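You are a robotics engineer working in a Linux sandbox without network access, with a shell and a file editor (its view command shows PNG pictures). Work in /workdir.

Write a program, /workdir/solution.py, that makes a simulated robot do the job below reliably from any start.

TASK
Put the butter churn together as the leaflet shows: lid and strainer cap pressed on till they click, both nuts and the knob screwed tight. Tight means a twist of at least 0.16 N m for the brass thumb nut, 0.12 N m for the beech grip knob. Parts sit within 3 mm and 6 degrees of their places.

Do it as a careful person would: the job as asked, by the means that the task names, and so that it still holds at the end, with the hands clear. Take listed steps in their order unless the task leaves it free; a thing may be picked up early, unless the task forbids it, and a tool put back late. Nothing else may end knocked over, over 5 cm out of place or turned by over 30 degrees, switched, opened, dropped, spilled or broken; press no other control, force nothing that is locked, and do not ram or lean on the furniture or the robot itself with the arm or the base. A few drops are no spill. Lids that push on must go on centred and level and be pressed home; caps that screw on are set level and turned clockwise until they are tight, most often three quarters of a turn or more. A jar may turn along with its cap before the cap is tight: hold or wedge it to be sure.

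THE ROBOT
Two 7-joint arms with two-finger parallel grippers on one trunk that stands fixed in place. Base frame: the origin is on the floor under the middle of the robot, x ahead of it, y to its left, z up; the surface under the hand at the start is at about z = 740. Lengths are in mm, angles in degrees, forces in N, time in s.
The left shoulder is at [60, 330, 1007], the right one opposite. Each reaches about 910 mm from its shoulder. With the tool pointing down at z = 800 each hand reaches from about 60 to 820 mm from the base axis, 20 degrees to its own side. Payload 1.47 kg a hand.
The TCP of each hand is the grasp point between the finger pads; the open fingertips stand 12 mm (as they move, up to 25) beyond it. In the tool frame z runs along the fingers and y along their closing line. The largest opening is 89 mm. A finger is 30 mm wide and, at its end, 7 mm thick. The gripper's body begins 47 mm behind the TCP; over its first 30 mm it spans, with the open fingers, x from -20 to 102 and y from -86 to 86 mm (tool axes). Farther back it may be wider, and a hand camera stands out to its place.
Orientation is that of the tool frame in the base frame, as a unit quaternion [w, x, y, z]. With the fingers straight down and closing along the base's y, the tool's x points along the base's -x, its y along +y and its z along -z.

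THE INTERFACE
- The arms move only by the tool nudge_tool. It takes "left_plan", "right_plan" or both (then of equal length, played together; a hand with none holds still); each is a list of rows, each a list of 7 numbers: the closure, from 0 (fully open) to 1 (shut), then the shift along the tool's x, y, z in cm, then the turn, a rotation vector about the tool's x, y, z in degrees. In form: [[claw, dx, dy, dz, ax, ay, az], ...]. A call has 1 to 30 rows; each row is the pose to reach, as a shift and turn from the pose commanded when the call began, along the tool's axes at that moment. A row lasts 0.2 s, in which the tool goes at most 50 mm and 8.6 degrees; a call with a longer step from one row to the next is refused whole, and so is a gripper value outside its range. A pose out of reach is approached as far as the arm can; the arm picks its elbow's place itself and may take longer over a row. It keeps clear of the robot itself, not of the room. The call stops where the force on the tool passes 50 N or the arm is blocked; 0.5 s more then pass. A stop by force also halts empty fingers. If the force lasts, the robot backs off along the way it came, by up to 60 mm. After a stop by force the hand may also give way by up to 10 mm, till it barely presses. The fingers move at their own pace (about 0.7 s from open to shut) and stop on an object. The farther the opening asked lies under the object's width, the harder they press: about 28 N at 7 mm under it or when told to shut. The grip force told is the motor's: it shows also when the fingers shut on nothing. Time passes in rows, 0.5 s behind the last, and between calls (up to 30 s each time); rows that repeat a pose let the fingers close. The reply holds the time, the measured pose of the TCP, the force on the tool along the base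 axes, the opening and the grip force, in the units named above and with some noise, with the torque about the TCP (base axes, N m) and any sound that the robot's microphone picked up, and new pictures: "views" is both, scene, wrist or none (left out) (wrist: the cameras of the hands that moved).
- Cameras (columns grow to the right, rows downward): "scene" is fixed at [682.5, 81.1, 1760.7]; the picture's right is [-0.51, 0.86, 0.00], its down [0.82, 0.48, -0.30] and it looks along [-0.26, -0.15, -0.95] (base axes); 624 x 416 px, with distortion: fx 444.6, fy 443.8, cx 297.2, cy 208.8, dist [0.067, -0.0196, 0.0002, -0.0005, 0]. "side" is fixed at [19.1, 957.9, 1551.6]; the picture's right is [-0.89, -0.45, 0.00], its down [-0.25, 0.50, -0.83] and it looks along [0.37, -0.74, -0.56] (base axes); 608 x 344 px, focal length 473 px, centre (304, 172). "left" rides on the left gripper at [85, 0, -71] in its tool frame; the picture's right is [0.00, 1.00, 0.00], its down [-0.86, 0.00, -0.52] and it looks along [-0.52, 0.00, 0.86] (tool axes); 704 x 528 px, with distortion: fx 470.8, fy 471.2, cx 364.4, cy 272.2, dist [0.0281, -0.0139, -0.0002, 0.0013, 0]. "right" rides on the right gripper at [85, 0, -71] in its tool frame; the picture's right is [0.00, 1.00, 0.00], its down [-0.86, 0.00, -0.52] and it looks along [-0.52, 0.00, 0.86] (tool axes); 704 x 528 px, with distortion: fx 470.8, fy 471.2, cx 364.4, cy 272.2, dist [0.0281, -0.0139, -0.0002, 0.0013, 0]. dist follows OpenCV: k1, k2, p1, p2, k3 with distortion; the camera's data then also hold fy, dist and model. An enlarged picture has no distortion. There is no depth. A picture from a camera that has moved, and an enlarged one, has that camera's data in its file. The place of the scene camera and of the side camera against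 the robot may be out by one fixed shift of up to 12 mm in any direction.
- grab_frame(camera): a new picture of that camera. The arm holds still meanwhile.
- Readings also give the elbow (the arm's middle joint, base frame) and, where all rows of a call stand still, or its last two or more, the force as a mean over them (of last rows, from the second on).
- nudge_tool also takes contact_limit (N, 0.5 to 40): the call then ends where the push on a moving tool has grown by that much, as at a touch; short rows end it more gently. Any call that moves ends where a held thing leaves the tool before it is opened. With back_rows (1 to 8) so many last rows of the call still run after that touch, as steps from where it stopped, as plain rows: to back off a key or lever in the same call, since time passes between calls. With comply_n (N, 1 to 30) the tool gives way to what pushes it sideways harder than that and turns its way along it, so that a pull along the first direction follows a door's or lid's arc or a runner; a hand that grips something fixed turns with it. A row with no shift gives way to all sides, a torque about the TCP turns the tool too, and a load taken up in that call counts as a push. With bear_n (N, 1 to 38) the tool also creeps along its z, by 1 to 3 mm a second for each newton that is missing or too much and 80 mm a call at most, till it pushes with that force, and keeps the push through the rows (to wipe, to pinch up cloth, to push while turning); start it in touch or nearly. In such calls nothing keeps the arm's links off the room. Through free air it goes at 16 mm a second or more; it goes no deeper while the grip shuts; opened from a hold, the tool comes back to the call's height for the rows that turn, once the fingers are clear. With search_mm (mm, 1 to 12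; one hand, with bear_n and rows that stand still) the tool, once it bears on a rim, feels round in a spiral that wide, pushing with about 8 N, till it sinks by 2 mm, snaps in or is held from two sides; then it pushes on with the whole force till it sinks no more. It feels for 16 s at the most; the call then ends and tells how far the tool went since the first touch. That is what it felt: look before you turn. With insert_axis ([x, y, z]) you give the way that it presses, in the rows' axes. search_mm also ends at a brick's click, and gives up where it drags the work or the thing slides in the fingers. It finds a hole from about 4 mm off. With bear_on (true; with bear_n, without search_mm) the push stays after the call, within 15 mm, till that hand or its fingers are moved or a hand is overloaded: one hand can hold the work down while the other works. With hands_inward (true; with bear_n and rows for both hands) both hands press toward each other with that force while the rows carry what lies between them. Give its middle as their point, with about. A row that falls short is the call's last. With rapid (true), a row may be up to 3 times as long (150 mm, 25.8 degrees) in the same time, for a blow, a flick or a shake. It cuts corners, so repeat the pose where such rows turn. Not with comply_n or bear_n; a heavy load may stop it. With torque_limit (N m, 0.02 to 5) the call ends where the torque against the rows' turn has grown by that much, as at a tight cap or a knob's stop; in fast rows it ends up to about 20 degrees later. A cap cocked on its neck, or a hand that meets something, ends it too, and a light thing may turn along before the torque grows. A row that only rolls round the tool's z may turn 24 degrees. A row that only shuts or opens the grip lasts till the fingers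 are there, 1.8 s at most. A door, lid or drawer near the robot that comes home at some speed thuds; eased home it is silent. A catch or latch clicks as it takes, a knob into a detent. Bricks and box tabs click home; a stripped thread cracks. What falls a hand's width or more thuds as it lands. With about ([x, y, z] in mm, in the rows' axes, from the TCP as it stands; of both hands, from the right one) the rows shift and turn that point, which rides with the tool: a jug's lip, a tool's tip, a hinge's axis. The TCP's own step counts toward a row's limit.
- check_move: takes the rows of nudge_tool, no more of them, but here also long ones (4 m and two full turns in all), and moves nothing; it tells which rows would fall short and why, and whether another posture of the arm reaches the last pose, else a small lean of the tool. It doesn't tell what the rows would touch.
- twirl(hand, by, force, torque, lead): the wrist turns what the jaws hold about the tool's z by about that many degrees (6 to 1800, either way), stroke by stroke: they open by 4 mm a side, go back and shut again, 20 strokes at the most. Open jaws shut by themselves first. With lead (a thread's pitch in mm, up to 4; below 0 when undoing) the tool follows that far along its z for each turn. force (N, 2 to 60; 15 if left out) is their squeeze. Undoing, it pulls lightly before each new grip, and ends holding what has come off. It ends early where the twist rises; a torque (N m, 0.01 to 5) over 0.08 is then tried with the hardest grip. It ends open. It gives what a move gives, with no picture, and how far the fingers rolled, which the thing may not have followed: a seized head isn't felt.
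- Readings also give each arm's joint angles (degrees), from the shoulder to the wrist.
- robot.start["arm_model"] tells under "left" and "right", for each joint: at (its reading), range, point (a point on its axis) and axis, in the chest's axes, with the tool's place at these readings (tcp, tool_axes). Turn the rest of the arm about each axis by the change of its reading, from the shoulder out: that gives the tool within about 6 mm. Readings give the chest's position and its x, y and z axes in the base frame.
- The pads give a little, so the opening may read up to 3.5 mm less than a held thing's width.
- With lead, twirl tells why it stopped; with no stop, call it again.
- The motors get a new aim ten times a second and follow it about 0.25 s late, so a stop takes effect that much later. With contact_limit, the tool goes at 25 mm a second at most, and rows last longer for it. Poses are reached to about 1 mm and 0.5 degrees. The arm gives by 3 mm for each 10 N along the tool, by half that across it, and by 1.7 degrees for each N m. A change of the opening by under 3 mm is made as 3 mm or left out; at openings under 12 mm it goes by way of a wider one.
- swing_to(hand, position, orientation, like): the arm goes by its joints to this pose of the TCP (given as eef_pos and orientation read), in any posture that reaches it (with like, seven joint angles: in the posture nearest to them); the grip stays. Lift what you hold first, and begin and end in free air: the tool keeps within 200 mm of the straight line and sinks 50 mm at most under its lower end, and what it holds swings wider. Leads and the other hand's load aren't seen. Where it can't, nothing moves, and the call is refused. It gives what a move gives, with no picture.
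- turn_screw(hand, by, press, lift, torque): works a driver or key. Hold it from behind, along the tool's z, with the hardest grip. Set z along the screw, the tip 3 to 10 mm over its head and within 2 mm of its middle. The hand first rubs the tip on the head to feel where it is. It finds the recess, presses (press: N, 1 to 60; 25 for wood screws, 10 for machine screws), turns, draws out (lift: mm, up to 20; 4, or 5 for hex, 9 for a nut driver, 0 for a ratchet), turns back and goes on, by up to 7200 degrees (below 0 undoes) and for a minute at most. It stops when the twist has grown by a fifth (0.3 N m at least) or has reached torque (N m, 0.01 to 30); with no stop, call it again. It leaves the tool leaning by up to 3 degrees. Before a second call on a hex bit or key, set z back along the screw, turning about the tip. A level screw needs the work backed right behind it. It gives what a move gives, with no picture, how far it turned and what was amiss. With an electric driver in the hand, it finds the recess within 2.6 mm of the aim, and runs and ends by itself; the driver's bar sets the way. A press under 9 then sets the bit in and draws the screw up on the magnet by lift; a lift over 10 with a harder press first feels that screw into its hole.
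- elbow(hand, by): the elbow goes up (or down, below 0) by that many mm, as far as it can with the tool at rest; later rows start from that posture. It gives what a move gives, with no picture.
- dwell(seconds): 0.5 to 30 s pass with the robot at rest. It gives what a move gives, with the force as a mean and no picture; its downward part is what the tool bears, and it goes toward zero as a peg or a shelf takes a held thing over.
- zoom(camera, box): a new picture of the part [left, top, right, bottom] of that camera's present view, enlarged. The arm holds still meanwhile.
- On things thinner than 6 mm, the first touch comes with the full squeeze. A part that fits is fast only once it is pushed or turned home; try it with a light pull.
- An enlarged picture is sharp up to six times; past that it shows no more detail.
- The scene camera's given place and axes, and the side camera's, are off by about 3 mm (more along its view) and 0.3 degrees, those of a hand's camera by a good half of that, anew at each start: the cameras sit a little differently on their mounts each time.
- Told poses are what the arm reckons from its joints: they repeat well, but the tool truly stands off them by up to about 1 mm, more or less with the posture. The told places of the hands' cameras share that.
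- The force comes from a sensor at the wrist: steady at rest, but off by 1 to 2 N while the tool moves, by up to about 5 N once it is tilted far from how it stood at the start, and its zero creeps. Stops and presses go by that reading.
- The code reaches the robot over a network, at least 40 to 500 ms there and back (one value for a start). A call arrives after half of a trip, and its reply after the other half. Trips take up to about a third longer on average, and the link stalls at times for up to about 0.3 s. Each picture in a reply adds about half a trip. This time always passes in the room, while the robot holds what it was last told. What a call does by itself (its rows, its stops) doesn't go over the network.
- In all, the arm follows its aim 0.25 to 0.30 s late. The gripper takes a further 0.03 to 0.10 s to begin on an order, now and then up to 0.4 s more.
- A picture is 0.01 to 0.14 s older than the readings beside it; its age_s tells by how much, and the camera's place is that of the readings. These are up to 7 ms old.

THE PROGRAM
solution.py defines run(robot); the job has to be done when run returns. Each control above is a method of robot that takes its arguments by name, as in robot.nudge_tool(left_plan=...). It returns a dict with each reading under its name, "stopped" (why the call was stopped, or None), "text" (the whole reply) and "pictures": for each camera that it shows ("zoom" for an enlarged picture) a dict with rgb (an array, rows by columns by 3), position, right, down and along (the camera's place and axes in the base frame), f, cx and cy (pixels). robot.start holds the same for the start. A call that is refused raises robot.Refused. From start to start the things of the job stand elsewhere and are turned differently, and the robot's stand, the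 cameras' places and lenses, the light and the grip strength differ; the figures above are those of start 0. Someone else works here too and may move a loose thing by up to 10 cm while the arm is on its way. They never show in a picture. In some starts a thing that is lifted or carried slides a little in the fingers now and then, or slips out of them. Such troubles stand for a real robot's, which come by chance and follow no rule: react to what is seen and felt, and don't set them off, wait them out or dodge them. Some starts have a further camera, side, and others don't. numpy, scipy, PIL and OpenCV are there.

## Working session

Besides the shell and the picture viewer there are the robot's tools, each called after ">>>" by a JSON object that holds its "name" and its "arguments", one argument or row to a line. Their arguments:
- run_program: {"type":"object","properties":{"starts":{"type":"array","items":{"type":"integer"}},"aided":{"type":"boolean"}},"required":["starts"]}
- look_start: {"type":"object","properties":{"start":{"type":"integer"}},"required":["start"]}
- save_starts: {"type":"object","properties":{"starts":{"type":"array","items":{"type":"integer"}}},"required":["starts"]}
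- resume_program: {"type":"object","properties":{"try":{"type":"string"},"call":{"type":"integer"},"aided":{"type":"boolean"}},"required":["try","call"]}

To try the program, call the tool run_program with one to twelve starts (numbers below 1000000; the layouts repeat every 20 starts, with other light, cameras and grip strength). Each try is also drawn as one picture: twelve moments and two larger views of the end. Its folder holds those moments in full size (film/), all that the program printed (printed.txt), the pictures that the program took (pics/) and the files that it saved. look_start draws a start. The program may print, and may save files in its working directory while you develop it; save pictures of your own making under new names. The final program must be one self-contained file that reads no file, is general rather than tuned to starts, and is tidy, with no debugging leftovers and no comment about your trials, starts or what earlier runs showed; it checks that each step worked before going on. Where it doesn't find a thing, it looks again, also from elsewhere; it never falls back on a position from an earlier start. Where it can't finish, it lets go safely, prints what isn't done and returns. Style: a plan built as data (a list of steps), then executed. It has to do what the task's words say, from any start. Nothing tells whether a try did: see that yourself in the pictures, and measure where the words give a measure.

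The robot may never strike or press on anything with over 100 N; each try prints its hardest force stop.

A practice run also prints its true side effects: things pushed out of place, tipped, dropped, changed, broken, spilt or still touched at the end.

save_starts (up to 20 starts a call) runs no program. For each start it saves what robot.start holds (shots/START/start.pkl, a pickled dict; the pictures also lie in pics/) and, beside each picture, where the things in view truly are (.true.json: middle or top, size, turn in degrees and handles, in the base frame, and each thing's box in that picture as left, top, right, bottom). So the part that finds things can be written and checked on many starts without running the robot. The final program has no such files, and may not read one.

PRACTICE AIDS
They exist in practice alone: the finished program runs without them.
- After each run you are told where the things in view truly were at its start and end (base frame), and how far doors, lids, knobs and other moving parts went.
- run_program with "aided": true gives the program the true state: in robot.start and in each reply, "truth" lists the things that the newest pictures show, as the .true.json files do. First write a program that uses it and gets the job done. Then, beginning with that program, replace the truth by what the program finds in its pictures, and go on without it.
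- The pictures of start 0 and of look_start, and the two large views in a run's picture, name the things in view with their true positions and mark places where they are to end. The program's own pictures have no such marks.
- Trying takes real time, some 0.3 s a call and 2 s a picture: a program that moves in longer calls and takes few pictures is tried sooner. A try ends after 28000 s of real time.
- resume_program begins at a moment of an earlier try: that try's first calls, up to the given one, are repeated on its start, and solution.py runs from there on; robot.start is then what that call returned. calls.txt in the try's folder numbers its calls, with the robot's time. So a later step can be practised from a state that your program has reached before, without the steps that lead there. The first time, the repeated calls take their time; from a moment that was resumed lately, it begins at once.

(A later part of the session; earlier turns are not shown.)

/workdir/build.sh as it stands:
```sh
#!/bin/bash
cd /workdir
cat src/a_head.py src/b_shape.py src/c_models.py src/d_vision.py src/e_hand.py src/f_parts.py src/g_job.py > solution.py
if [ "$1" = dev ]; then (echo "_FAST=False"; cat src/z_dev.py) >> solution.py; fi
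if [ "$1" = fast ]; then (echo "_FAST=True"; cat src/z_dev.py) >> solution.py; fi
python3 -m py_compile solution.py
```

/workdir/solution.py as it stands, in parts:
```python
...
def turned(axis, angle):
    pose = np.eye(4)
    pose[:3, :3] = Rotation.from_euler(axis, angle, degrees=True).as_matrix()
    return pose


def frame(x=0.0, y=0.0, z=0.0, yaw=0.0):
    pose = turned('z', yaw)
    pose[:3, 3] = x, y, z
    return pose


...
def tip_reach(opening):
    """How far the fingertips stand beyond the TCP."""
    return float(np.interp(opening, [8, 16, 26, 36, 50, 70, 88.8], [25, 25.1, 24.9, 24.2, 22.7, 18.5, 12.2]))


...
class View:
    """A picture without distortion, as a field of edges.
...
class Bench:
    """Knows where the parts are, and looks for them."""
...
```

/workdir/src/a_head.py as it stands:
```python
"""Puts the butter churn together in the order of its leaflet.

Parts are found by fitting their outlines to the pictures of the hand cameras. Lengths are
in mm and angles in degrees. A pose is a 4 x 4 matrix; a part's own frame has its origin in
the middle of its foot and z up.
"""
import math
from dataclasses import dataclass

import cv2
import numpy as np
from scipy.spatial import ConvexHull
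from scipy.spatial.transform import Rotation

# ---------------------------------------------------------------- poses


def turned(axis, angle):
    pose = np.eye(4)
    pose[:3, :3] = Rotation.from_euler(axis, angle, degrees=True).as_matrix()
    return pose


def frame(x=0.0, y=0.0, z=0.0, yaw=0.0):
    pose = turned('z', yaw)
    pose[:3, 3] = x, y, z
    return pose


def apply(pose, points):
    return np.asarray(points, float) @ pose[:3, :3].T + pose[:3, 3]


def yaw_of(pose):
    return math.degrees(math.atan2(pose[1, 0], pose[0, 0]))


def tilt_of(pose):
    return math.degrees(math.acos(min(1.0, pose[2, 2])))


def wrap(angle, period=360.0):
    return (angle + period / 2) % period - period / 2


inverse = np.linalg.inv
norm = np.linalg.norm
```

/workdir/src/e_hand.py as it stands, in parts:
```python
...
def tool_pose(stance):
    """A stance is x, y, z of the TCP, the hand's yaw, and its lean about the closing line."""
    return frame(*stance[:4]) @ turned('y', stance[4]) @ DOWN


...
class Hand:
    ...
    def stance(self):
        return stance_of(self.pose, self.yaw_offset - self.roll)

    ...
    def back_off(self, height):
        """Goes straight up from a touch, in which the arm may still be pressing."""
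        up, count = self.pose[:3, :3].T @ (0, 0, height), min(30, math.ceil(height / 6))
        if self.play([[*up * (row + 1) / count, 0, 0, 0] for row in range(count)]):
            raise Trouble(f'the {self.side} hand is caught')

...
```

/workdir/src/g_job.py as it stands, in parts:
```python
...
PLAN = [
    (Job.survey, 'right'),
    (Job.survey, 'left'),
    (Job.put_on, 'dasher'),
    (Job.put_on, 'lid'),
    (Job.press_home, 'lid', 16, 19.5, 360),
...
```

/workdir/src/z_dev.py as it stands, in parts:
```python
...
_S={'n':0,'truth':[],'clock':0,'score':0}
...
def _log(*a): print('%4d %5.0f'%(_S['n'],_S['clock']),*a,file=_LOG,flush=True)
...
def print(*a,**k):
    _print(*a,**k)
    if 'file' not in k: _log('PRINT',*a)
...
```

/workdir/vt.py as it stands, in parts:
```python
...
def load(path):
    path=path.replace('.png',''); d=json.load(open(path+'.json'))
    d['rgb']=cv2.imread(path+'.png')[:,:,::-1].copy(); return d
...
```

```bash
cd /workdir && cat src/f_parts.py src/g_job.py
```

```text
# ---------------------------------------------------------------- the parts


@dataclass(frozen=True)
class Grasp:
    """Where the fingertips end, in the part's frame, and how the hand may stand for it."""
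    at: tuple
    width: float
    yaws: tuple = tuple(range(0, 360, 30))
    leans: tuple = (0, 15, -15, 25, -25)
    spare_yaws: tuple = ()  # good only for shifting the part on the table

    @property
    def opening(self):
        return self.width + 15


@dataclass(frozen=True)
class Seat:
    """A part's place in the frame of its base."""
    base: str
    pose: np.ndarray
    entry: float  # from this height above the seat on it may touch
    loose: float  # from this height on it is guided and may be let go
    yaw: float  # how the hand best stands
    peek: tuple = (0, 0, 45)  # the shift of the hand from which its camera sees the base


@dataclass(eq=False)
class Part:
    name: str
    shape: Shape
    side: str
    grasp: Grasp = None
    seat: Seat = None
    stand: tuple = None  # the name of what it comes on, and how high it stands there
    pose: np.ndarray = None
    mounted: bool = False


def make_parts():
    quarters, halves = (0, 90, 180, 270), (90, 270)
    parts = [
        Part('jar', JAR, 'left'),
        Part('block', BLOCK, 'left'),
        Part('dasher', DASHER, 'left', Grasp((0, 0, 145), 7, quarters, (0,)),
             Seat('jar', frame(0, 0, 8), 20, 3, 180, (0, 0, 135)), ('block', 6)),
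        Part('lid', LID, 'left', Grasp((53.1, 0, 52), 26, halves, (0,)),
             Seat('jar', frame(0, 0, 130, -90), 43, 4, 180, (0, 120, 40))),
        Part('knob', KNOB, 'left', Grasp((0, 0, 31), 30),
             Seat('lid', frame(*KNOB_STUD, 16), 13, 9, 270)),
        Part('strainer cap', CAP, 'left', Grasp((0, 0, 6), 23),
             Seat('lid', frame(*STRAINER, 17), 8, 3.5, 270)),
        Part('leaflet', LEAFLET, 'right'),
        Part('crank wheel', WHEEL, 'right', Grasp((24, 0, 56), 16, (0,), (0,), (180,)),
             Seat('lid', frame(13, 0, 67) @ turned('y', 90), 12, 6, -90, (55, 0, 50))),
        Part('bearing bar', BAR, 'right', Grasp((0, 0, 4.5), 26, halves),
             Seat('lid', frame(53.1, 0, 72), 20, 3, -180)),
        Part('rest', REST, 'right'),
        Part('washer', WASHER, 'right', Grasp((0, 0, -2.5), 23, (70, 90, 110, 250, 270, 290)),
             Seat('lid', frame(0, 0, 19.5), 23, 8, -90), ('rest', 14)),
        Part('pinion', PINION, 'right', Grasp((0, 0, 4), 24),
             Seat('lid', frame(0, 0, 22.6), 20, 3, -90)),
        Part('first nut', NUT, 'right', Grasp((0, 0, 4), 23),
             Seat('lid', frame(*STUDS[0], 82), 10, 8.6, -180)),
        Part('second nut', NUT, 'right', Grasp((0, 0, 4), 23),
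             Seat('lid', frame(*STUDS[1], 82), 10, 8.6, -180)),
    ]
    return {part.name: part for part in parts}


# Stances of the left hand from which the table is searched; the right hand's are mirrored.
LOOKOUTS = [(390, 190, 1130, 0, 0), (600, 200, 1130, 180, 0), (520, 300, 1130, 90, 0),
            (330, 340, 1130, 30, 0), (420, 20, 1130, 0, 0), (480, 60, 1130, 270, 0)]
ON_TABLE = (3, 3, 0.5, 0, 0, 6)
SURE_ROOM, LEAST_ROOM = 18.0, 5.0


class Bench:
    """Knows where the parts are, and looks for them."""

    def __init__(self, robot):
        readings = dict(robot.start)
        self.hands = {side: Hand(robot, side, readings) for side in ('left', 'right')}
        self.parts = make_parts()

    def other_hand(self, hand):
        return self.hands['right' if hand.side == 'left' else 'left']

    def others(self, *but):
        held = [hand.load for hand in self.hands.values()]
        return [(part.shape, part.pose) for part in self.parts.values()
                if part.pose is not None and part not in (*but, *held)]

    def seat_pose(self, part):
        pose = self.parts[part.seat.base].pose @ part.seat.pose
        if part.shape is PINION:
            pose = frame(*pose[:3, 3], yaw_of(self.parts['dasher'].pose))
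        return pose

    def relocate(self, part, pose):
        """Notes where a part is; what is mounted together has moved together."""
        together = [other for other in self.parts.values() if other.mounted or other.shape is JAR]
        if part in together and part.shape in (JAR, LID) and part.pose is not None:
            change = pose @ inverse(part.pose)
            for other in together:
                other.pose = change @ other.pose
        part.pose = pose

    def sight(self, hand, part, guess, span=6, turn=8, slack=ON_TABLE, earlier=()):
        """Looks closely at where the part should be. Gives its pose, or None."""
        self.last_view = hand.close_up(part.shape, guess, span + 4)
        return recognise(part.shape, [self.last_view, *earlier], guess, span, turn, slack,
                         self.others(part) + hand.in_the_way())

    def guesses(self, part, view):
        """Where a missing part may be: on its stand, or where the view shows something like it."""
        height = TABLE + (part.seat.pose[2, 3] if part.mounted else 0)
        stand = self.parts[part.stand[0]] if part.stand else None
        if stand and stand.pose is not None:
            yield stand.pose @ frame(z=part.stand[1])
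        period, shape = part.shape.period, NUT if part.shape is PINION else part.shape
        yaws = np.arange(-120, -59, 4) if shape is LEAFLET else np.linspace(0, period, 12, endpoint=False)
        others = [(other, pose) for other, pose in self.others(part) if not other.clear]
        for guess in scan(shape, view, height, yaws if shape.period else [0]):
            middle = apply(guess, [shape.middle])
            if part.mounted or all(other.distance(apply(inverse(pose), middle)) > 4 for other, pose in others):
                yield guess

    def find(self, hand, parts):
        """Searches the table for the parts, from one lookout after the other."""
        missing = list(parts)
        for part in missing:
            part.pose = None
        for lookout in LOOKOUTS:
            hand.travel(np.array(lookout) * (1, hand.outward, 1, hand.outward, 1))
            view = hand.overview()
            for shape, pose in hand.in_the_way():
                view.blank(shape, pose)
            for part in list(missing):
                turn = 6 if part.shape is LEAFLET else 180
                sightings = (self.sight(hand, part, guess, 10, turn) for guess in self.guesses(part, view))
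                part.pose = next((pose for pose in sightings if pose is not None), None)
                if part.pose is not None:
                    missing.remove(part)
                    if part.shape is LEAFLET:
                        view.blank(LEAFLET, part.pose)
            if not missing:
                return
        lost = [part.name for part in missing if part.grasp or part.shape is JAR]
        if lost:
            raise Trouble(f'not found: {", ".join(lost)}')

    def room(self, points, *but):
        """How far these points stay from the things on the table."""
        middle = points.mean(axis=0)
        reach = norm(points - middle, axis=1).max() + SURE_ROOM
        return min([shape.distance(apply(inverse(pose), points)) for shape, pose in self.others(*but)
                    if norm(pose[:2, 3] - middle[:2]) < reach + norm(shape.corners, axis=1).max()],
                   default=SURE_ROOM)

    def roomiest(self, hand, stances, opening, but, best_yaw):
        """The stance with enough room that is the most upright and the easiest for the wrist."""
        points, rooms = hand_points(opening), []
        stances = [stance for stance in stances if hand.reaches(raised(stance, 100))]
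        stances.sort(key=lambda stance: abs(stance[3] - best_yaw) + 30 * abs(stance[4]))
        for stance in stances:
            rooms.append(min(SURE_ROOM, self.room(apply(tool_pose(stance), points), *but)))
            if rooms[-1] == SURE_ROOM:
                break
        if not rooms:
            return None, -math.inf
        first = next(index for index, room in enumerate(rooms) if room > max(rooms) - 3)
        return stances[first], rooms[first]

# ---------------------------------------------------------------- the job


def grasp_stance(hand, part, pose, yaw, lean):
    """The stance for a grasp of the part at this pose; a leaning pad keeps its low corner up."""
    lift = 14 * abs(math.sin(math.radians(lean))) * (part.grasp.at[2] < 10)
    tips = pose @ frame(*part.grasp.at) @ frame(0, 0, lift, yaw) @ turned('y', lean) @ DOWN
    return stance_of(tips @ frame(z=-tip_reach(part.grasp.width)), hand.easy_yaw)


def carry_stance(hand, pose):
    """The stance that brings the held part to this pose."""
    stance = stance_of(pose @ inverse(hand.grip), hand.easy_yaw)
    stance[:3] += pose[:3, 3] - (tool_pose(stance) @ hand.grip)[:3, 3]
    return stance


class Job(Bench):
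    # Picking up

    def choose_grasp(self, hand, part, pose, yaws):
        """Gives the yaw and lean of the roomiest grasp against the part, and its room."""
        but = [part, self.parts[part.stand[0]]] if part.stand else [part]
        ways = [(yaw, lean) for yaw in yaws for lean in part.grasp.leans]
        stances = [grasp_stance(hand, part, pose, *way) for way in ways]
        best, room = self.roomiest(hand, stances, part.grasp.opening, but, hand.easy_yaw)
        return next((way for way, stance in zip(ways, stances) if stance is best), None), room

    def hover(self, hand, part):
        """Goes above the part and sees it there. Gives the grasp, and whether it serves for mounting."""
        for _ in range(3):
            way, room = self.choose_grasp(hand, part, part.pose, part.grasp.yaws)
            serves = room > LEAST_ROOM or not part.grasp.spare_yaws
            if not serves:
                way, room = self.choose_grasp(hand, part, part.pose, part.grasp.spare_yaws)
            if room < 0:
                raise Trouble(f'there is no room to take the {part.name}')
            top = apply(part.pose, part.shape.corners)[:, 2].max()
            stance = grasp_stance(hand, part, part.pose, *way)
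            hand.closure = 1 - (part.grasp.opening + 15) / FULL_OPENING
            hand.travel(raised(stance, top + 70 - stance[2]))
            seen = self.sight(hand, part, part.pose)
            if seen is not None:
                part.pose = seen
                return way, serves
            print(f'The {part.name} is not where it was; looking for it.')
            self.find(hand, [self.parts[part.stand[0]], part] if part.stand else [part])
        raise Trouble(f'the {part.name} cannot be made out from above')

    def take(self, hand, part):
        """Picks the part up. Tells whether the grip serves for mounting it."""
        way, serves = self.hover(hand, part)
        hand.closure = 1 - part.grasp.opening / FULL_OPENING
        stance = grasp_stance(hand, part, part.pose, *way)
        hand.move(raised(stance, hand.stance[2] - stance[2] - 20), pace=10)
        hand.approach(stance)
        seen = self.sight(hand, part, part.pose, 3, 3, (1, 1, 0.7, 0, 0, 2), [self.last_view])
        if seen is None:
            raise Trouble(f'the {part.name} is not between the fingers')
        hand.set_opening(0)
        if abs(hand.opening - part.grasp.width + 0.5) > 2.5:
            raise Trouble(f'the fingers shut to {hand.opening:.0f} mm on the {part.name}')
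        hand.load, hand.grip = part, squared(inverse(hand.pose) @ seen, part, way)
        part.mounted = False
        hand.rise()
        return serves

    def check_grip(self, hand):
        """Looks at the held part, which may have slid between the pads."""
        part, pose = hand.load, hand.pose @ hand.grip
        if hand.opening < part.grasp.width - 4:
            raise Trouble(f'the {part.name} slipped out of the fingers')
        view, others = hand.close_up(part.shape, pose, 10), hand.in_the_way()[:1]
        pads = hand.pose @ frame(z=tip_reach(hand.opening) - 8)
        poses = [moved(pose, pads, np.array([0, 0, 0, 0, tilt, 0])) for tilt in range(-15, 16, 3)]
        guesses = search(part.shape, view, poses, grid(10, 0, 10, step=0.7) @ pads[:3, :3].T, 0.7, others)
        seen = best_fit(part.shape, [fit(part.shape, guess, [view], (2, 0.3, 2, 0.5, 3, 0.5), others, pads, 1.5)
                                     for guess in [pose, *guesses]])
        if seen is None:
            raise Trouble(f'the {part.name} cannot be made out in the fingers')
        if norm(apply(seen, part.shape.corners) - apply(pose, part.shape.corners), axis=1).max() > 1.2:
            hand.grip = inverse(hand.pose) @ seen

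    def set_down(self, hand):
        """Stands the held part on the table, at the nearest spot where it is easy to take."""
        part = hand.load
        spots = grid(160, 160, 0, step=20) + (*part.pose[:2, 3], TABLE)
        spots = spots[(abs(spots[:, 0] - 510) < 150) & (abs(spots[:, 1] - 200 * hand.outward) < 200)]
        for spot in sorted(spots, key=lambda spot: norm(spot - part.pose[:3, 3])):
            pose = frame(*spot, yaw_of(part.pose))
            stance = carry_stance(hand, pose)
            points = [apply(pose, part.shape.corners), apply(tool_pose(stance), hand_points(part.grasp.opening))]
            if all(self.room(some) > 15 for some in points):
                way, room = self.choose_grasp(hand, part, pose, part.grasp.yaws)
                if room > 15 and way[1] == 0:
                    break
        else:
            raise Trouble(f'there is no free spot for the {part.name}')
        hand.travel(raised(stance, 30))
        hand.touches(raised(stance, -12), pace=2.5)
        part.pose = pose
        hand.release()
        hand.rise()

    # Putting on

    def look_at_base(self, hand, part):
        base = self.parts[part.seat.base]
        seen = self.sight(hand, base, base.pose, 8, 8, (3, 3, 1, 0, 0, 3))
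        if seen is None:
            raise Trouble(f'the {base.name} is not where it was')
        self.relocate(base, seen)

    def seat_stance(self, hand, part, yaw):
        return carry_stance(hand, self.seat_pose(part) @ frame(yaw=yaw))

    def lower_onto(self, hand, part):
        """Brings the held part down onto its seat. Tells whether it went on."""
        seat = part.seat
        yaws = np.arange(0, 360, part.shape.period or 15)
        stances = [self.seat_stance(hand, part, yaw) for yaw in yaws]
        best, _ = self.roomiest(hand, [raised(stance, seat.loose) for stance in stances],
                                part.grasp.width + 9, [], seat.yaw)
        yaw = min(zip(yaws, stances), key=lambda pair: abs(pair[1][3] - best[3]))[0]
        hand.travel(raised(self.seat_stance(hand, part, yaw), seat.entry) + (*seat.peek, 0, 0))
        self.check_grip(hand)
        self.look_at_base(hand, part)
        goal = self.seat_stance(hand, part, yaw)
        hand.move(raised(goal, seat.entry + max(seat.peek[2] - 15, 20)), pace=20)
        if not hand.touches(raised(goal, seat.entry + 6)):
            hand.touches(raised(goal, -4), pace=1.5)
        self.check_grip(hand)
        height, aside = self.miss(hand)
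        if seat.loose < height < seat.entry + 3 and aside < 2:
            down = hand.pose[:3, :3].T @ (0, 0, -1)
            hand.play([[0] * 6] * 2, bear_n=8, search_mm=3, insert_axis=down.tolist())
            height, aside = self.miss(hand)
        if height < seat.loose and aside < 4:
            return True
        hand.back_off(seat.entry + 25 - height)
        return False

    def miss(self, hand):
        """How far the held part is above its seat, and beside it."""
        offset = (hand.pose @ hand.grip - self.seat_pose(hand.load))[:3, 3]
        return offset[2], norm(offset[:2])

    def inspect(self, hand, part, height):
        """Sees that the part sits on its seat, at most this height above it."""
        seat = self.seat_pose(part)
        guess = part.pose.copy()
        guess[2, 3] = seat[2, 3] + min(height, part.pose[2, 3] - seat[2, 3]) / 2
        seen = self.sight(hand, part, guess, 4, 4, (1.5, 1.5, 1 + height / 2, 2, 2, 3))
        if seen is None:
            raise Trouble(f'the {part.name} is not seen on its seat')
        part.pose = seen
        offset = seen[:3, 3] - seat[:3, 3]
        if norm(offset[:2]) > 3 or offset[2] > height + 2.5 or tilt_of(inverse(seat) @ seen) > 6:
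            raise Trouble(f'the {part.name} does not sit right')

    # Steps of the plan

    def survey(self, side):
        hand = self.hands[side]
        hand.set_opening(FULL_OPENING)
        for lookout in LOOKOUTS:
            hand.travel(np.array(lookout) * (1, hand.outward, 1, hand.outward, 1))
            if hand.calibrate():
                break
        else:
            raise Trouble(f'the {side} camera does not make out its fingers')
        self.find(hand, [part for part in self.parts.values() if part.side == side])

    def put_on(self, name):
        part = self.parts[name]
        hand = self.hands[part.side]
        if not self.take(hand, part):
            self.set_down(hand)
            self.take(hand, part)
        if not any(self.lower_onto(hand, part) for _ in range(3)):
            raise Trouble(f'the {name} does not go onto its seat')
        part.pose, part.mounted = hand.pose @ hand.grip, True
        hand.release()
        top = apply(part.pose, part.shape.corners)[:, 2].max()
        hand.move(raised(hand.stance, top + 55 - hand.stance[2]), pace=12)
        self.inspect(hand, part, part.seat.loose)

    def press_home(self, name, opening, height, yaw):
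        """Presses on the part's middle with the fingertips till it clicks."""
        part = self.parts[name]
        hand = self.hands[part.side]
        point = apply(self.seat_pose(part), (0, 0, height + tip_reach(opening)))
        stance = np.array([*point, yaw_of(self.parts['lid'].pose) + yaw, 0])
        hand.closure = 1 - opening / FULL_OPENING
        hand.travel(raised(stance, 60))
        hand.approach(raised(stance, 12))
        free, clicks = hand.reading('ft_force')[2], hand.clicks
        if not hand.touches(raised(stance, -4), pace=1.5):
            raise Trouble(f'the {name} is not under the fingers')
        while hand.clicks == clicks and hand.reading('ft_force')[2] - free < 44:
            if hand.play([[0, 0, 1.5, 0, 0, 0]] * 2) or hand.stance[2] < stance[2] - 6:
                break
        hand.back_off(60)
        if hand.clicks == clicks:
            raise Trouble(f'the {name} did not click')
        self.inspect(hand, part, 0)

    def hold_churn(self, hand):
        """Grips the lid, so that the churn does not turn along with a screw."""
        at, yaw, lean, opening, width = HOLDS[hand.side]
        lid = self.parts['lid']
        tips = frame(*at, yaw) @ turned('y', lean) @ DOWN
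        stance = stance_of(lid.pose @ tips @ frame(z=-tip_reach(width)), hand.easy_yaw)
        hand.closure = 1 - opening / FULL_OPENING
        hand.travel(raised(stance, 70))
        self.look_at_base(hand, self.parts['knob'])
        stance = stance_of(lid.pose @ tips @ frame(z=-tip_reach(width)), hand.easy_yaw)
        hand.move(raised(stance, 45), pace=10)
        hand.approach(stance)
        hand.set_opening(0)
        if abs(hand.opening - width) > 3:
            raise Trouble(f'the {hand.side} hand has no hold of the lid')
        return opening

    def tighten(self, hand, width, twist):
        """Turns on slowly with the hardest grip. Gives the greatest twist that was felt."""
        hand.set_opening(width + 7)
        hand.twist(-ROLL_LIMIT / 2 - hand.roll, 23)
        hand.play([[0] * 6] * 3)
        free, peak = hand.reading('wrist_torque')[2], 0.0
        hand.set_opening(0)
        for _ in range(35):
            hand.play([[0] * 5 + [4]] * 3)
            peak = max(peak, hand.reading('wrist_torque')[2] - free)
            if peak > twist + 0.06:
                break
        hand.set_opening(width + 7)
        return peak

    def screw_tight(self, name, height, twist):
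        """Turns the part down its stud, with the fingertips at this height over its seat."""
        part = self.parts[name]
        hand, width = self.hands[part.side], part.grasp.width - 0.4
        holder = self.other_hand(hand)
        hand.park()
        opening = self.hold_churn(holder)
        stance = np.array([*self.seat_pose(part)[:3, 3], part.seat.yaw, 0])
        hand.closure = 1 - (width + 20) / FULL_OPENING
        hand.travel(raised(stance, part.shape.corners[:, 2].max() + 70))
        self.look_at_base(hand, part)
        self.inspect(hand, part, part.seat.loose)
        stance[:3] = apply(self.seat_pose(part), (0, 0, height + tip_reach(width)))
        hand.closure = 1 - (width + 7) / FULL_OPENING
        hand.move(raised(stance, 30), pace=10)
        hand.approach(stance)
        peak = 0.0
        for _ in range(14):
            hand.twist(-ROLL_LIMIT - hand.roll, 23)
            hand.set_opening(width - 4)
            if hand.twist(2 * ROLL_LIMIT, 15, torque_limit=0.1):
                peak = self.tighten(hand, width, twist)
                if peak > twist + 0.02:
                    break
            hand.set_opening(width + 7)
        hand.move(raised(hand.stance, 45), pace=10)
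        hand.move(raised(stance, 45))
        holder.set_opening(opening)
        holder.rise()
        if peak <= twist + 0.02:
            raise Trouble(f'the {name} did not get tight')
        self.inspect(hand, part, 0)


def squared(grip, part, way):
    """The grip after the fingers have shut: they centre the part and turn its flats to them."""
    if part.shape.period and part.shape is not PINION:
        aim = inverse(frame(*part.grasp.at, way[0]) @ turned('y', way[1]) @ DOWN)
        grip[:3, :3] = aim[:3, :3]
    grip[1, 3] -= apply(grip, part.grasp.at)[1]
    return grip


# How each hand holds the lid: fingertips in the lid's frame, yaw, lean, opening, width.
HOLDS = {'left': ((-26, 12, 29.6), 0, -45, 20, 6), 'right': ((45, 0, 62), 0, 90, FULL_OPENING, 70.4)}

PLAN = [
    (Job.survey, 'right'),
    (Job.survey, 'left'),
    (Job.put_on, 'dasher'),
    (Job.put_on, 'lid'),
    (Job.press_home, 'lid', 16, 19.5, 360),
    (Job.put_on, 'washer'),
    (Job.put_on, 'pinion'),
    (Job.put_on, 'crank wheel'),
    (Job.put_on, 'bearing bar'),
    (Job.put_on, 'first nut'),
    (Job.screw_tight, 'first nut', 10.3, 0.16),
    (Job.put_on, 'second nut'),
    (Job.screw_tight, 'second nut', 10.3, 0.16),
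    (Job.put_on, 'strainer cap'),
    (Job.press_home, 'strainer cap', 0, 16, 385),
    (Job.put_on, 'knob'),
    (Job.screw_tight, 'knob', 41, 0.12),
]


def run(robot):
    job = Job(robot)
    try:
        for action, subject, *details in PLAN:
            hand = job.hands[subject if subject in job.hands else job.parts[subject].side]
            job.other_hand(hand).park()
            action(job, subject, *details)
    except Trouble as trouble:
        print('NOT DONE', action.__name__, subject, trouble)
        return
    for hand in job.hands.values():
        hand.park()
```

```bash
cd /workdir && cat src/z_dev.py vt.py; ls runs; sed 's/guess \[[^]]*\]//' runs/030_start103/log.txt | cut -c1-230 | tail -80
```

```text
# ================= practice logging (not part of the final program)
import time as _time
np.set_printoptions(precision=1, suppress=True, linewidth=200)
_N={'glass churn jar':JAR,'beech dasher':DASHER,'brass washer':WASHER,'brass pinion':PINION,'crank wheel':WHEEL,'red bearing bar':BAR,'red churn lid':LID,'brass thumb nut':NUT,'white strainer cap':CAP,'beech grip knob':KNOB,'washer rest':REST,'dasher block':BLOCK,'leaflet':LEAFLET}
_S={'n':0,'truth':[],'clock':0,'score':0}
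_LOG=open('log.txt','w')
def _log(*a): print('%4d %5.0f'%(_S['n'],_S['clock']),*a,file=_LOG,flush=True)
_print=print
def print(*a,**k):
    _print(*a,**k)
    if 'file' not in k: _log('PRINT',*a)
def _show(p): return None if p is None else np.array([*p[:3,3],yaw_of(p),tilt_of(p)])
def _truth(shape,pose):
    c=[t for t in _S['truth'] if _N.get(t['name']) is shape]
    if not c: return ''
    t=min(c,key=lambda t:norm(np.array(t['centre'][:2])-pose[:2,3]))
    off={id(LID):5.5,id(WHEEL):11.5}.get(id(shape),0); a=np.radians(t['yaw'])
    return 'TRUE %s'%np.array([t['centre'][0]-off*np.cos(a),t['centre'][1]-off*np.sin(a),t['foot_top_z'][0],t['yaw'],t['tilt']])
_call=Hand.call
def _c(self,control,**a):
    r=_call(self,control,**a); _S['n']+=1; _S['clock']=r.get('clock',_S['clock'])
    t=r.get('truth')
    if t and r.get('pictures'): _S['truth']=t['things'] if isinstance(t,dict) else t
    extra=[l[:200] for l in r['text'].split('\n') if l.startswith('heard') or 'reach' in l or 'search' in l or 'felt' in l]
    if r['stopped'] or extra or control=='swing_to' or 'search_mm' in a: _log('   ',self.side,control,[k for k in a if 'plan' not in k],(r['stopped'] or '')[:60],extra,self.stance,'F',self.reading('ft_force'),'w',self.opening,'J',self.reading('joint angles').round())
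    return r
Hand.call=_c
_bf=best_fit
def best_fit(shape,fits):
    _S['score']=max([f[1] for f in fits],default=0); _S['best']=max(fits,key=lambda f:f[1],default=(None,0))[0]; return _bf(shape,fits)
_sight=Bench.sight
def _s(self,hand,part,guess,*a,**k):
    p=_sight(self,hand,part,guess,*a,**k)
    _log('  sight' if p is not None else '  MISS ',part.name,'%.2f'%_S['score'],_show(_S['best']),'guess',_show(guess),_truth(part.shape,guess)); return p
Bench.sight=_s
_cg=Job.check_grip
def _g(self,hand):
    g=hand.grip.copy(); part=hand.load
    try: _cg(self,hand)
    finally:
        b=_S['best']
        if b is not None:
            d=inverse(hand.pose)@b; at=np.array(part.grasp.at)
            _log('  grip',part.name,'%.2f'%_S['score'],'d',apply(d,at)-apply(g,at),Rotation.from_matrix(d[:3,:3]@g[:3,:3].T).as_rotvec(degrees=True),'at',apply(g,at),'SLID' if not np.allclose(g,hand.grip) else '','w',hand.opening,'F',hand.reading('gripper_force'),_show(b),_truth(part.shape,b))
Job.check_grip=_g
def _wrap(cls,name,after=None):
    f=getattr(cls,name)
    def w(self,*a,**k):
        r=f(self,*a,**k); _log(' ',name,after(self,r,*a)); return r
    setattr(cls,name,w)
_wrap(Hand,'calibrate',lambda s,r:(s.side,r,round(_S['score'],2),s.camera_fix[:3,3]))
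_wrap(Job,'choose_grasp',lambda s,r,h,p,*a:(p.name,r[0],round(float(r[1]),1)))
_wrap(Job,'lower_onto',lambda s,r,h,p:(p.name,r,'off',(h.pose@h.grip)[:3,3]-s.seat_pose(p)[:3,3],h.stance,h.reading('ft_force')))
_wrap(Job,'tighten',lambda s,r,h,*a:(round(float(r),2),round(h.roll)))
_wrap(Job,'hold_churn',lambda s,r,h:(h.opening,h.reading('ft_force'),h.reading('joint angles').round()))
def _step(f):
    def w(self,*a):
        _log('STEP',f.__name__,a); return f(self,*a)
    w.__name__=f.__name__; return w
PLAN[:]=[(_step(s[0]),*s[1:]) for s in PLAN if not(_FAST and s[0].__name__=='screw_tight')]
import json,glob,os,sys,time
exec(''.join(open('/workdir/src/'+f).read() for f in ('a_head.py','b_shape.py','c_models.py','d_vision.py')))
SHAPES={k:globals()[k.upper()] for k in 'jar dasher lid washer pinion wheel bar nut cap knob block rest leaflet'.split()}
np.set_printoptions(precision=2,suppress=True,linewidth=170)
from PIL import Image,ImageDraw
def load(path):
    path=path.replace('.png',''); d=json.load(open(path+'.json'))
    d['rgb']=cv2.imread(path+'.png')[:,:,::-1].copy(); return d
NAMES={'glass churn jar':'jar','beech dasher':'dasher','brass washer':'washer','brass pinion':'pinion','crank wheel':'wheel','red bearing bar':'bar','red churn lid':'lid','brass thumb nut':'nut','white strainer cap':'cap','beech grip knob':'knob','washer rest':'rest','dasher block':'block','leaflet':'leaflet'}
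def tpose(t):
    k=NAMES[t['name']]; off={'lid':5.5,'wheel':11.5}.get(k,0); a=np.radians(t['yaw'])
    return k,frame(t['centre'][0]-off*np.cos(a),t['centre'][1]-off*np.sin(a),t['foot_top_z'][0],t['yaw'])
def truths(path):
    d=json.load(open(path.replace('.png','')+'.true.json')); d=d['things'] if isinstance(d,dict) else d
    return [tpose(t) for t in d if t['name'] in NAMES]
def overlay(view,items,crop=True,w=640,h=480,text='',n=260):
    im=np.clip(view.rgb,0,255).astype(np.uint8); allp=[]
    for it in items:
        shape,pose=it[:2]; others=it[2] if len(it)>2 else ()
        _,px,nr=view.edge_points(shape,pose,n,others); allp.append(px)
    P=np.vstack(allp); P=P[view.shows(P)] if view.shows(P).any() else np.array([[0,0],view.size])
    lo,hi=(P.min(0)-10,P.max(0)+10) if crop else (np.zeros(2),view.size)
    s=min(w/(hi-lo)[0],h/(hi-lo)[1]); c=(lo+hi)/2
    M=np.array([[s,0,w/2-s*c[0]],[0,s,h/2-s*c[1]]]); out=cv2.warpAffine(im,M,(w,h),flags=cv2.INTER_CUBIC)
    for px,col in zip(allp,[(0,255,0),(0,255,255),(255,0,255),(255,255,0)]*9):
        for p in px@M[:,:2].T+M[:,2]:
            if abs(p).max()<5000: cv2.circle(out,(int(p[0]*16),int(p[1]*16)),14,col,-1,cv2.LINE_AA,4)
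    cv2.putText(out,text,(4,16),0,0.5,(255,255,0),1,cv2.LINE_AA); return out
def sheet(ims,cols=3,out='/tmp/m.png'):
    ims=list(ims); ims+= [np.zeros_like(ims[0])]*(-len(ims)%cols)
    Image.fromarray(np.vstack([np.hstack(ims[i:i+cols]) for i in range(0,len(ims),cols)])).save(out)
def show(p): return np.array([*p[:3,3],yaw_of(p),tilt_of(p)])
002_start1
003_start1
004_start0
005_start2
006_start0
007_start0
008_start0
009_start0
010_start0
011_start0
012_start0
013_start0
014_start0
015_start0
016_start0
017_start0
018_start0
019_start0
020_start0
021_start0
022_start15
022_start2
022_start7
023_start15
023_start7
024_start7
026_start100
026_start103
027_start100
028_start100
028_start103
029_start103
030_start100
030_start103
  19    14   sight first nut 0.84 [ 480.7 -278.5  740.    -0.2    0. ]  TRUE [ 482. -278.  740. -101.    0.]
  20    14   sight second nut 0.83 [ 529.6 -273.2  740.     0.4    0. ]  TRUE [ 531. -273.  740. -112.    0.]
  23    37 STEP survey ('left',)
  27    44   calibrate ('left', True, 0.79, array([ 3. , -2.1, -4.8]))
  30    46   sight jar 0.49 [518.7  27.7 740.3   0.3   0. ]  TRUE [ 519.   27.  740. -104.    0.]
  31    46   sight block 0.58 [392.1 185.8 740.   83.1   0. ]  TRUE [393. 186. 740. -97.   0.]
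  32    46   sight dasher 0.69 [392.1 186.1 746.1 103.1   0. ]  TRUE [393. 186. 746. -77.   0.]
  33    46   sight lid 0.84 [612.7 214.  740.2 -79.8   0. ]  TRUE [613.  213.4 740.  -80.    0. ]
  34    46   sight knob 0.82 [513.6 399.3 740.3  -0.1   0. ]  TRUE [514. 398. 740. -64.   0.]
  35    46   sight strainer cap 0.97 [440.7 301.4 740.3   0.    0. ]  TRUE [442. 301. 740. -60.   0.]
  36    56 STEP put_on ('dasher',)
  36    56   choose_grasp ('dasher', (90, 0), 18.0)
  40    64   sight dasher 0.71 [392.8 187.  746.4 103.1   0. ]  TRUE [393. 186. 746. -77.   0.]
  43    70   sight dasher 0.73 [393.1 187.1 746.8 103.1   0. ]  TRUE [393. 186. 746. -77.   0.]
  49    79   grip dasher 0.81 d [-0.3 -0.1 -1.1] [-0.2  0.4 -0. ] at [ 1.2  0.  25.5] SLID w 6.8 F 27.6 [519.5  27.3 904.   90.6   0.7] TRUE [517.  27. 901. -89.   1.]
  50    79   sight jar 0.53 [519.8  28.3 740.1   0.5   0. ]  TRUE [ 519.   27.  740. -104.    0.]
  53    93     left nudge_tool ['contact_limit'] stopped in row 20 (left hand): the force on the tool changed [] [518.9  28.4 919.1 180.4  -0.7] F [ 0.  -0.2 -0.1] w 6.8 J [ 39.  18.  -6. 102.   2.  60.  32.]
  54    93   grip dasher 0.70 d [-0.2  0.1  0. ] [ 0.3  0.  -0. ] at [ 0.9 -0.1 24.4]  w 6.8 F 28.2 [519.7  28.5 749.8  90.5   0.1] TRUE [519.  28. 748. -89.   0.]
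  54    93   lower_onto ('dasher', True, 'off', array([ 0. , -0.5,  1.7]), array([519.5,  28.7, 919.3, 180.5,  -0.5]), array([ 0. , -0.2, -0.1]))
  57    98   sight dasher 0.79 [519.8  28.7 749.5  90.5   0. ]  TRUE [519.  28. 748. -89.   0.]
  58   100 STEP put_on ('lid',)
  58   100   choose_grasp ('lid', (270, 0), 18.0)
  63   107   sight lid 0.79 [613.7 214.4 740.6 -80.2   0. ]  TRUE [613.  213.4 740.  -80.    0. ]
  66   113   sight lid 0.77 [613.7 214.5 741.  -80.1   0. ]  TRUE [613.  213.4 740.  -80.    0. ]
  72   122   grip lid 0.82 d [ 0.9  0.  -0.8] [ 0.4 -0.1 -0.1] at [-0.8  0.  25.8]  w 26.0 F 28.2 [521.4 148.7 953.9 -89.7   0.3] TRUE [521.  147.5 952.  -90.    1. ]
  73   122   sight jar 0.46 [519.8  28.3 739.9   0.9   0. ]  TRUE [ 519.   27.  740. -104.    0.]
  77   137     left nudge_tool ['contact_limit'] stopped in row 16 (left hand): the force on the tool changed [] [520.9 -24.7 949.3 181.2   0.2] F [ 0.   0.3 -2.4] w 26.0 J [41. 22. -4. 91.  2. 66. 38.]
  78   137   grip lid 0.79 d [ 0.6 -0.  -0.6] [ 0.4 -0.   0. ] at [-0.8  0.  25.8] SLID w 26.0 F 27.8 [520.2  28.3 872.6 -88.7   0.2] TRUE [519.9  27.5 871.  -89.    0. ]
  78   137   lower_onto ('lid', True, 'off', array([0.4, 0.1, 2.7]), array([521.3, -24.7, 949.7, 181.3,   0.2]), array([ 0. ,  0.3, -2.4]))
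  81   142   sight lid 0.80 [519.8  28.4 872.7 -88.6   0. ]  TRUE [518.9  27.5 871.  -89.    0. ]
  82   143 STEP press_home ('lid', 16, 19.5, 360)
  88   157     left nudge_tool ['contact_limit'] stopped in row 9 (left hand): the force on the tool changed  [] [519.5  28.  917.5 271.2   0.3] F [-0.1  0.6  0.9] w 16.0 J [ 45.  18. -13. 102.   4.  60. 122.]
  96   168     left nudge_tool []  ['heard: snap'] [520.2  28.2 916.5 271.2  -0.1] F [-5.1  4.3 16.6] w 16.8 J [ 45.  18. -13. 103.   5.  59. 121.]
  98   171   sight lid 0.81 [519.   28.2 871.2 -88.    0.1]  TRUE [518.8  27.5 870.  -88.    0. ]
 102   180 STEP put_on ('washer',)
 102   180   choose_grasp ('washer', (90, 0), 18.0)
 105   185   sight washer 0.86 [ 628.3 -325.9  754.5  102.     0. ]  TRUE [ 629. -327.  754.  -78.    0.]
 108   189   sight washer 0.85 [ 628.6 -325.9  754.9  102.     0. ]  TRUE [ 629. -327.  754.  -78.    0.]
 114   201   grip washer 0.86 d [ 0.2  0.1 -0.3] [ 0.  -0.3 -0. ] at [-0.2  0.  25.4] SLID w 23.2 F 28.0 [ 518.9   27.9  957.8 -178.     0.6] TRUE [520.  28. 957.   2.   0.]
 115   201   sight lid 0.78 [517.9  27.3 871.5 -87.8   0.1]  TRUE [518.8  27.5 870.  -88.    0. ]
 118   211     right nudge_tool ['contact_limit'] stopped in row 22 (right hand): the force on the tool change [] [518.   27.6 916.  -87.5   0.4] F [ 0.  -0.2  0.5] w 23.2 J [ 47.  24. -11.  94.   6.  62. -58.]
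 119   211   grip washer 0.75 d [ 1.  -0.  -0.8] [ 0.1  1.3 -0. ] at [-0.   0.1 25.1] SLID w 23.2 F 28.0 [ 518.4   28.7  894.5 -177.4    1.7] TRUE [520.  28. 893.   3.   1.]
 119   211   lower_onto ('washer', True, 'off', array([0.4, 1.4, 3.5]), array([518.4,  27.6, 916.2, -87.5,   0.6]), array([ 0. , -0.2,  0.5]))
 122   215   sight washer 0.88 [ 518.2   26.9  890.4 -177.5    4.7]  TRUE [519.  27. 890.   3.   0.]
 123   217 STEP put_on ('pinion',)
 123   217   choose_grasp ('pinion', (270, 0), 18.0)
 128   225   sight pinion 0.89 [365.8 -33.8 740.3 -19.7   0. ]  TRUE [ 367.  -34.  740. -110.    0.]
 131   230   sight pinion 0.82 [365.7 -34.1 739.9 -19.6   0. ]  TRUE [ 367.  -34.  740. -110.    0.]
 137   241   grip pinion 0.77 d [ 0.1  0.1 -0.3] [ 0.2 -0.8  0. ] at [-1.3 -0.  25.1]  w 23.2 F 28.1 [518.7  27.1 959.3   0.7   0.6] TRUE [520.  28. 959. -89.   0.]
 138   241   sight lid 0.81 [517.7  27.4 871.4 -87.8   0.1]  TRUE [518.8  27.5 870.  -88.    0. ]
 141   252     right nudge_tool ['contact_limit'] stopped in row 21 (right hand): the force on the tool change [] [517.5  28.6 922.7 -88.8   0.2] F [ 0.2 -0.2  0.4] w 23.2 J [ 47.  24. -11.  93.   6.  64. -57.]
 142   252   grip pinion 0.72 d [ 0.3  0.1 -0.5] [ 0.  -0.8 -0.1] at [-1.3 -0.  25.1]  w 23.2 F 27.4 [517.5  27.8 893.7   1.4   0.9] TRUE [519.  28. 893. -89.   1.]
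 142   252   lower_onto ('pinion', True, 'off', array([-0.3,  0.1, -0.8]), array([517.7,  28.8, 922.4, -88.9,   0.2]), array([ 0.2, -0.2,  0.4]))
 145   256   sight pinion 0.90 [517.2  28.7 895.1   1.1   0.5]  TRUE [519.  28. 893. -89.   0.]
 146   258 STEP put_on ('crank wheel',)
 146   258   choose_grasp ('crank wheel', (0, 0), 18.0)
 151   266   sight crank wheel 0.80 [ 635.  -164.1  740.5  -93.8    0. ]  TRUE [ 636.8 -164.5  740.   -94.     0. ]
 154   272   sight crank wheel 0.76 [ 635.2 -164.   740.9  -93.9    0. ]  TRUE [ 636.8 -164.5  740.   -94.     0. ]
 160   284   grip crank wheel 0.72 d [-0.1  0.  -0.4] [-0.1 -0.4  0.2] at [-0.6  0.  25.5] SLID w 16.0 F 27.9 [ 574.4   15.9  999.1 -108.8   89.5] TRUE [ 584.8  -31.7  934.  -126.    89. ]
 161   284   sight lid 0.67 [517.5  28.  871.8 -88.4   0.1]  TRUE [518.8  27.5 870.  -88.    0. ]
 164   294     right nudge_tool ['contact_limit'] stopped in row 15 (right hand): the force on the tool change [] [520.  -65.9 913.1 -88.   90.5] F [-0.2 -0.1  0.5] w 16.0 J [   6.   30.   -4.  120.   92.   92. -150.]
 165   294   grip crank wheel 0.46 d [ 0.1 -0.2 -0.7] [-0.  -0.7  0.2] at [-0.7  0.  25.1] SLID w 16.0 F 28.5 [ 517.7   14.9  937.  -118.5   89.5] TRUE [532.4 -43.4 873.  173.   90. ]
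 165   294   lower_onto ('crank wheel', True, 'off', array([-0.2, -0.2, -1.9]), array([520.4, -65.7, 913.9, -88. ,  90.6]), array([-0.2, -0.1,  0.5]))
 168   299   sight crank wheel 0.49 [517.6  15.  937.5  -2.3  89.7]  TRUE [532.5 -42.2 873.  179.   90. ]
 169   301 STEP put_on ('bearing bar',)
 169   301   choose_grasp ('bearing bar', (90, -15), 18.0)
 174   312   sight bearing bar 0.91 [ 549.7 -129.5  739.3   18.9    0. ]  TRUE [ 551. -129.  740.   19.    0.]
 177   317   sight bearing bar 0.91 [ 549.6 -129.3  738.9   18.9    0. ]  TRUE [ 551. -129.  740.   19.    0.]
 183   328   grip bearing bar 0.89 d [-0.   0.1 -0. ] [-0.2 -0.2 -0.1] at [ 0.6  0.  28.7]  w 26.0 F 27.9 [ 518.3  -24.8 1009.2   91.8    0.3] TRUE [ 520.  -26. 1010.   92.    0.]
 184   328   sight lid 0.70 [517.7  28.1 870.6 -88.5   0.1]  TRUE [518.8  27.5 870.  -88.    0. ]
 187   338     right nudge_tool ['contact_limit'] stopped in row 20 (right hand): the force on the tool change [] [ 526.3  -25.1  972.9 -178.4  -15.3] F [-0.1 -0.1  0.1] w 26.0 J [-115.  -40.  124.   73.   36.   97.   11.]
 188   338   grip bearing bar 0.82 d [-0.2  0.   0. ] [-0.1 -0.2 -0.1] at [ 0.6  0.  28.7]  w 26.0 F 27.9 [519.1 -25.5 940.4  91.7   0.5] TRUE [521. -26. 942.  92.   0.]
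 188   338   lower_onto ('bearing bar', True, 'off', array([ 0.1, -0.5, -2.2]), array([ 526.2,  -25.4,  972.7, -178.4,  -15.2]), array([-0.1, -0.1,  0.1]))
 191   343   sight bearing bar 0.90 [518.9 -25.1 940.8  91.6   0.4]  TRUE [520. -26. 942.  92.   0.]
 192   345 STEP put_on ('first nut',)
 192   345   choose_grasp ('first nut', (210, 0), 18.0)
 197   353   sight first nut 0.93 [ 480.5 -277.6  740.2   -0.2    0. ]  TRUE [ 482. -278.  740. -101.    0.]
 200   359   sight first nut 0.85 [ 480.3 -277.8  739.7   -0.1    0. ]  TRUE [ 482. -278.  740. -101.    0.]
 203   365     right nudge_tool [] stopped in row 5 (right hand): the held thing left the tool; ['heard: thud'] [ 480.9 -277.3  943.4 -150.3    0.4] F [-0.5 -0.4 -0.2] w 0.0 J [-99.  22. 112. 128. -23.  62.  -4.]
 203   365 PRINT NOT DONE put_on first nut the first nut slipped out of the fingers
```

View /workdir/start0/pics/000_scene.png

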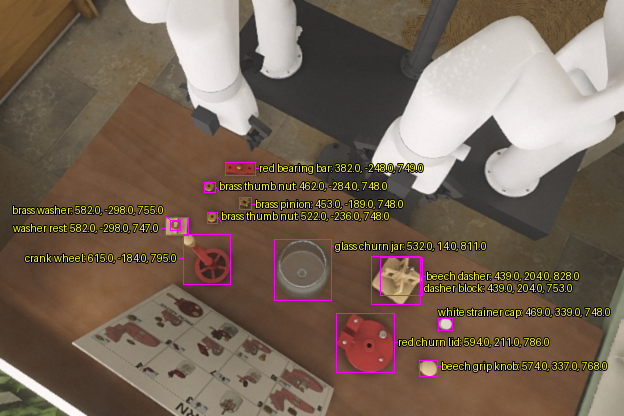

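```bash
cd /workdir && python3 - <<'E'
import re
s=open('src/e_hand.py').read()
s=s.replace("up, count = self.pose[:3, :3].T @ (0, 0, height), min(30, math.ceil(height / 6))","up, count = self.pose[:3, :3].T @ (0, 0, height), min(30, math.ceil(height / 6))")
open('src/e_hand.py','w').write(s)
s=open('src/g_job.py').read()
s=s.replace("hand.back_off(seat.entry + 25 - height)","hand.back_off(max(seat.entry - height, 0) + 25)")
s=s.replace("""        pads = hand.pose @ frame(z=tip_reach(hand.opening) - 8)
""","""        pads = hand.pose @ frame(z=tip_reach(hand.opening) - 8) @ turned('y', hand.stance[4])
""")
s=s.replace("(2, 0.3, 2, 0.5, 3, 0.5), others, pads, 1.5)","(0.3, 0.3, 2, 0.3, 1.5, 0.3), others, pads, 1.5)")
open('src/g_job.py','w').write(s)
s=open('src/z_dev.py').read()
s=s[:s.index('def _step(f):')]
s+='''import pickle as _pk, glob as _gl
def _save(job,index):
    st={'index':index,'n':_S['n'],'parts':{k:(p.pose,p.mounted) for k,p in job.parts.items()},
        'hands':{k:{a:(getattr(h,a) if a!='load' else h.load and h.load.name) for a in ('closure','drift','camera_fix','yaw_offset','mount','lens_pose','load','grip','clicks')} for k,h in job.hands.items()},
        'lens':{k:h.lens and (h.lens.eye,h.lens.matrix,h.lens.focal,h.lens.size) for k,h in job.hands.items()},'readings':{k:v for k,v in job.hands['left'].readings.items() if k.startswith(('left_','right_'))}}
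    _pk.dump(st,open('state_%04d.pkl'%_S['n'],'wb'))
def _step(f,index):
    def w(self,*a):
        _log('STEP',f.__name__,a); _save(self,index); return f(self,*a)
    w.__name__=f.__name__; return w
PLAN[:]=[(_step(s[0],i),*s[1:]) for i,s in enumerate(PLAN) if not(_FAST and s[0].__name__=='screw_tight') and (not _STATE or i>=_STATE['index'])]
if _STATE:
    _init=Bench.__init__
    def _i(self,robot):
        robot.start={**_STATE['readings'],**robot.start}
        _init(self,robot); _S['n']=_STATE['n']
        for k,(pose,m) in _STATE['parts'].items(): self.parts[k].pose,self.parts[k].mounted=pose,m
        for k,d in _STATE['hands'].items():
            h=self.hands[k]; h.__dict__.update(d); h.load=h.load and self.parts[h.load]
            if _STATE['lens'][k]:
                h.lens=View.__new__(View); h.lens.eye,h.lens.matrix,h.lens.focal,h.lens.size=_STATE['lens'][k]
    Bench.__init__=_i
'''
open('src/z_dev.py','w').write(s)
open('build.sh','w').write('''#!/bin/bash
# usage: build.sh [dev|fast [runs/NNN_startS/state_CCCC.pkl]]
cd /workdir
cat src/[a-y]_*.py > solution.py
if [ -n "$1" ]; then
  if [ "$1" = fast ]; then echo "_FAST=True"; else echo "_FAST=False"; fi >> solution.py
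  if [ -n "$2" ]; then python3 -c "print('import pickle as _p; _STATE=_p.loads(%r)'%open('$2','rb').read())"; else echo "_STATE=None"; fi >> solution.py
  cat src/z_dev.py >> solution.py
fi
python3 -m py_compile solution.py
''')
open('lg','w').write('''#!/bin/bash
sed 's/guess \\[[^]]*\\]//; s/stopped in row [0-9]* ([a-z]* hand): //; s/the force on the tool chan[a-z ]*/touch/; s/array//g; s/  */ /g; s/\\[ /[/g; s/nudge_tool //' runs/$1*/log.txt | cut -c1-${2:-210}
''')
E
chmod +x lg; ls src; python3 - <<'E'
exec(open('/workdir/vt.py').read())
exec(open('/workdir/src/e_hand.py').read())
# check that the pivot frame has z = world down for a leaned hand
for lean in (0,20,-20,90):
    p=tool_pose(np.array([0,0,0,30,lean]))@turned('y',lean); print(lean,p[:3,2])
E
```

```text
a_head.py
b_shape.py
c_models.py
d_vision.py
e_hand.py
f_parts.py
g_job.py
z_dev.py
0 [ 0.  0. -1.]
20 [-0.56 -0.32 -0.77]
-20 [ 0.56  0.32 -0.77]
90 [-0. -0.  1.]
```

```bash
cd /workdir && sed -i "s/@ turned('y', hand.stance\[4\])/@ turned('y', -hand.stance[4])/" src/g_job.py && ./build.sh dev
```

```text
(no output)
```

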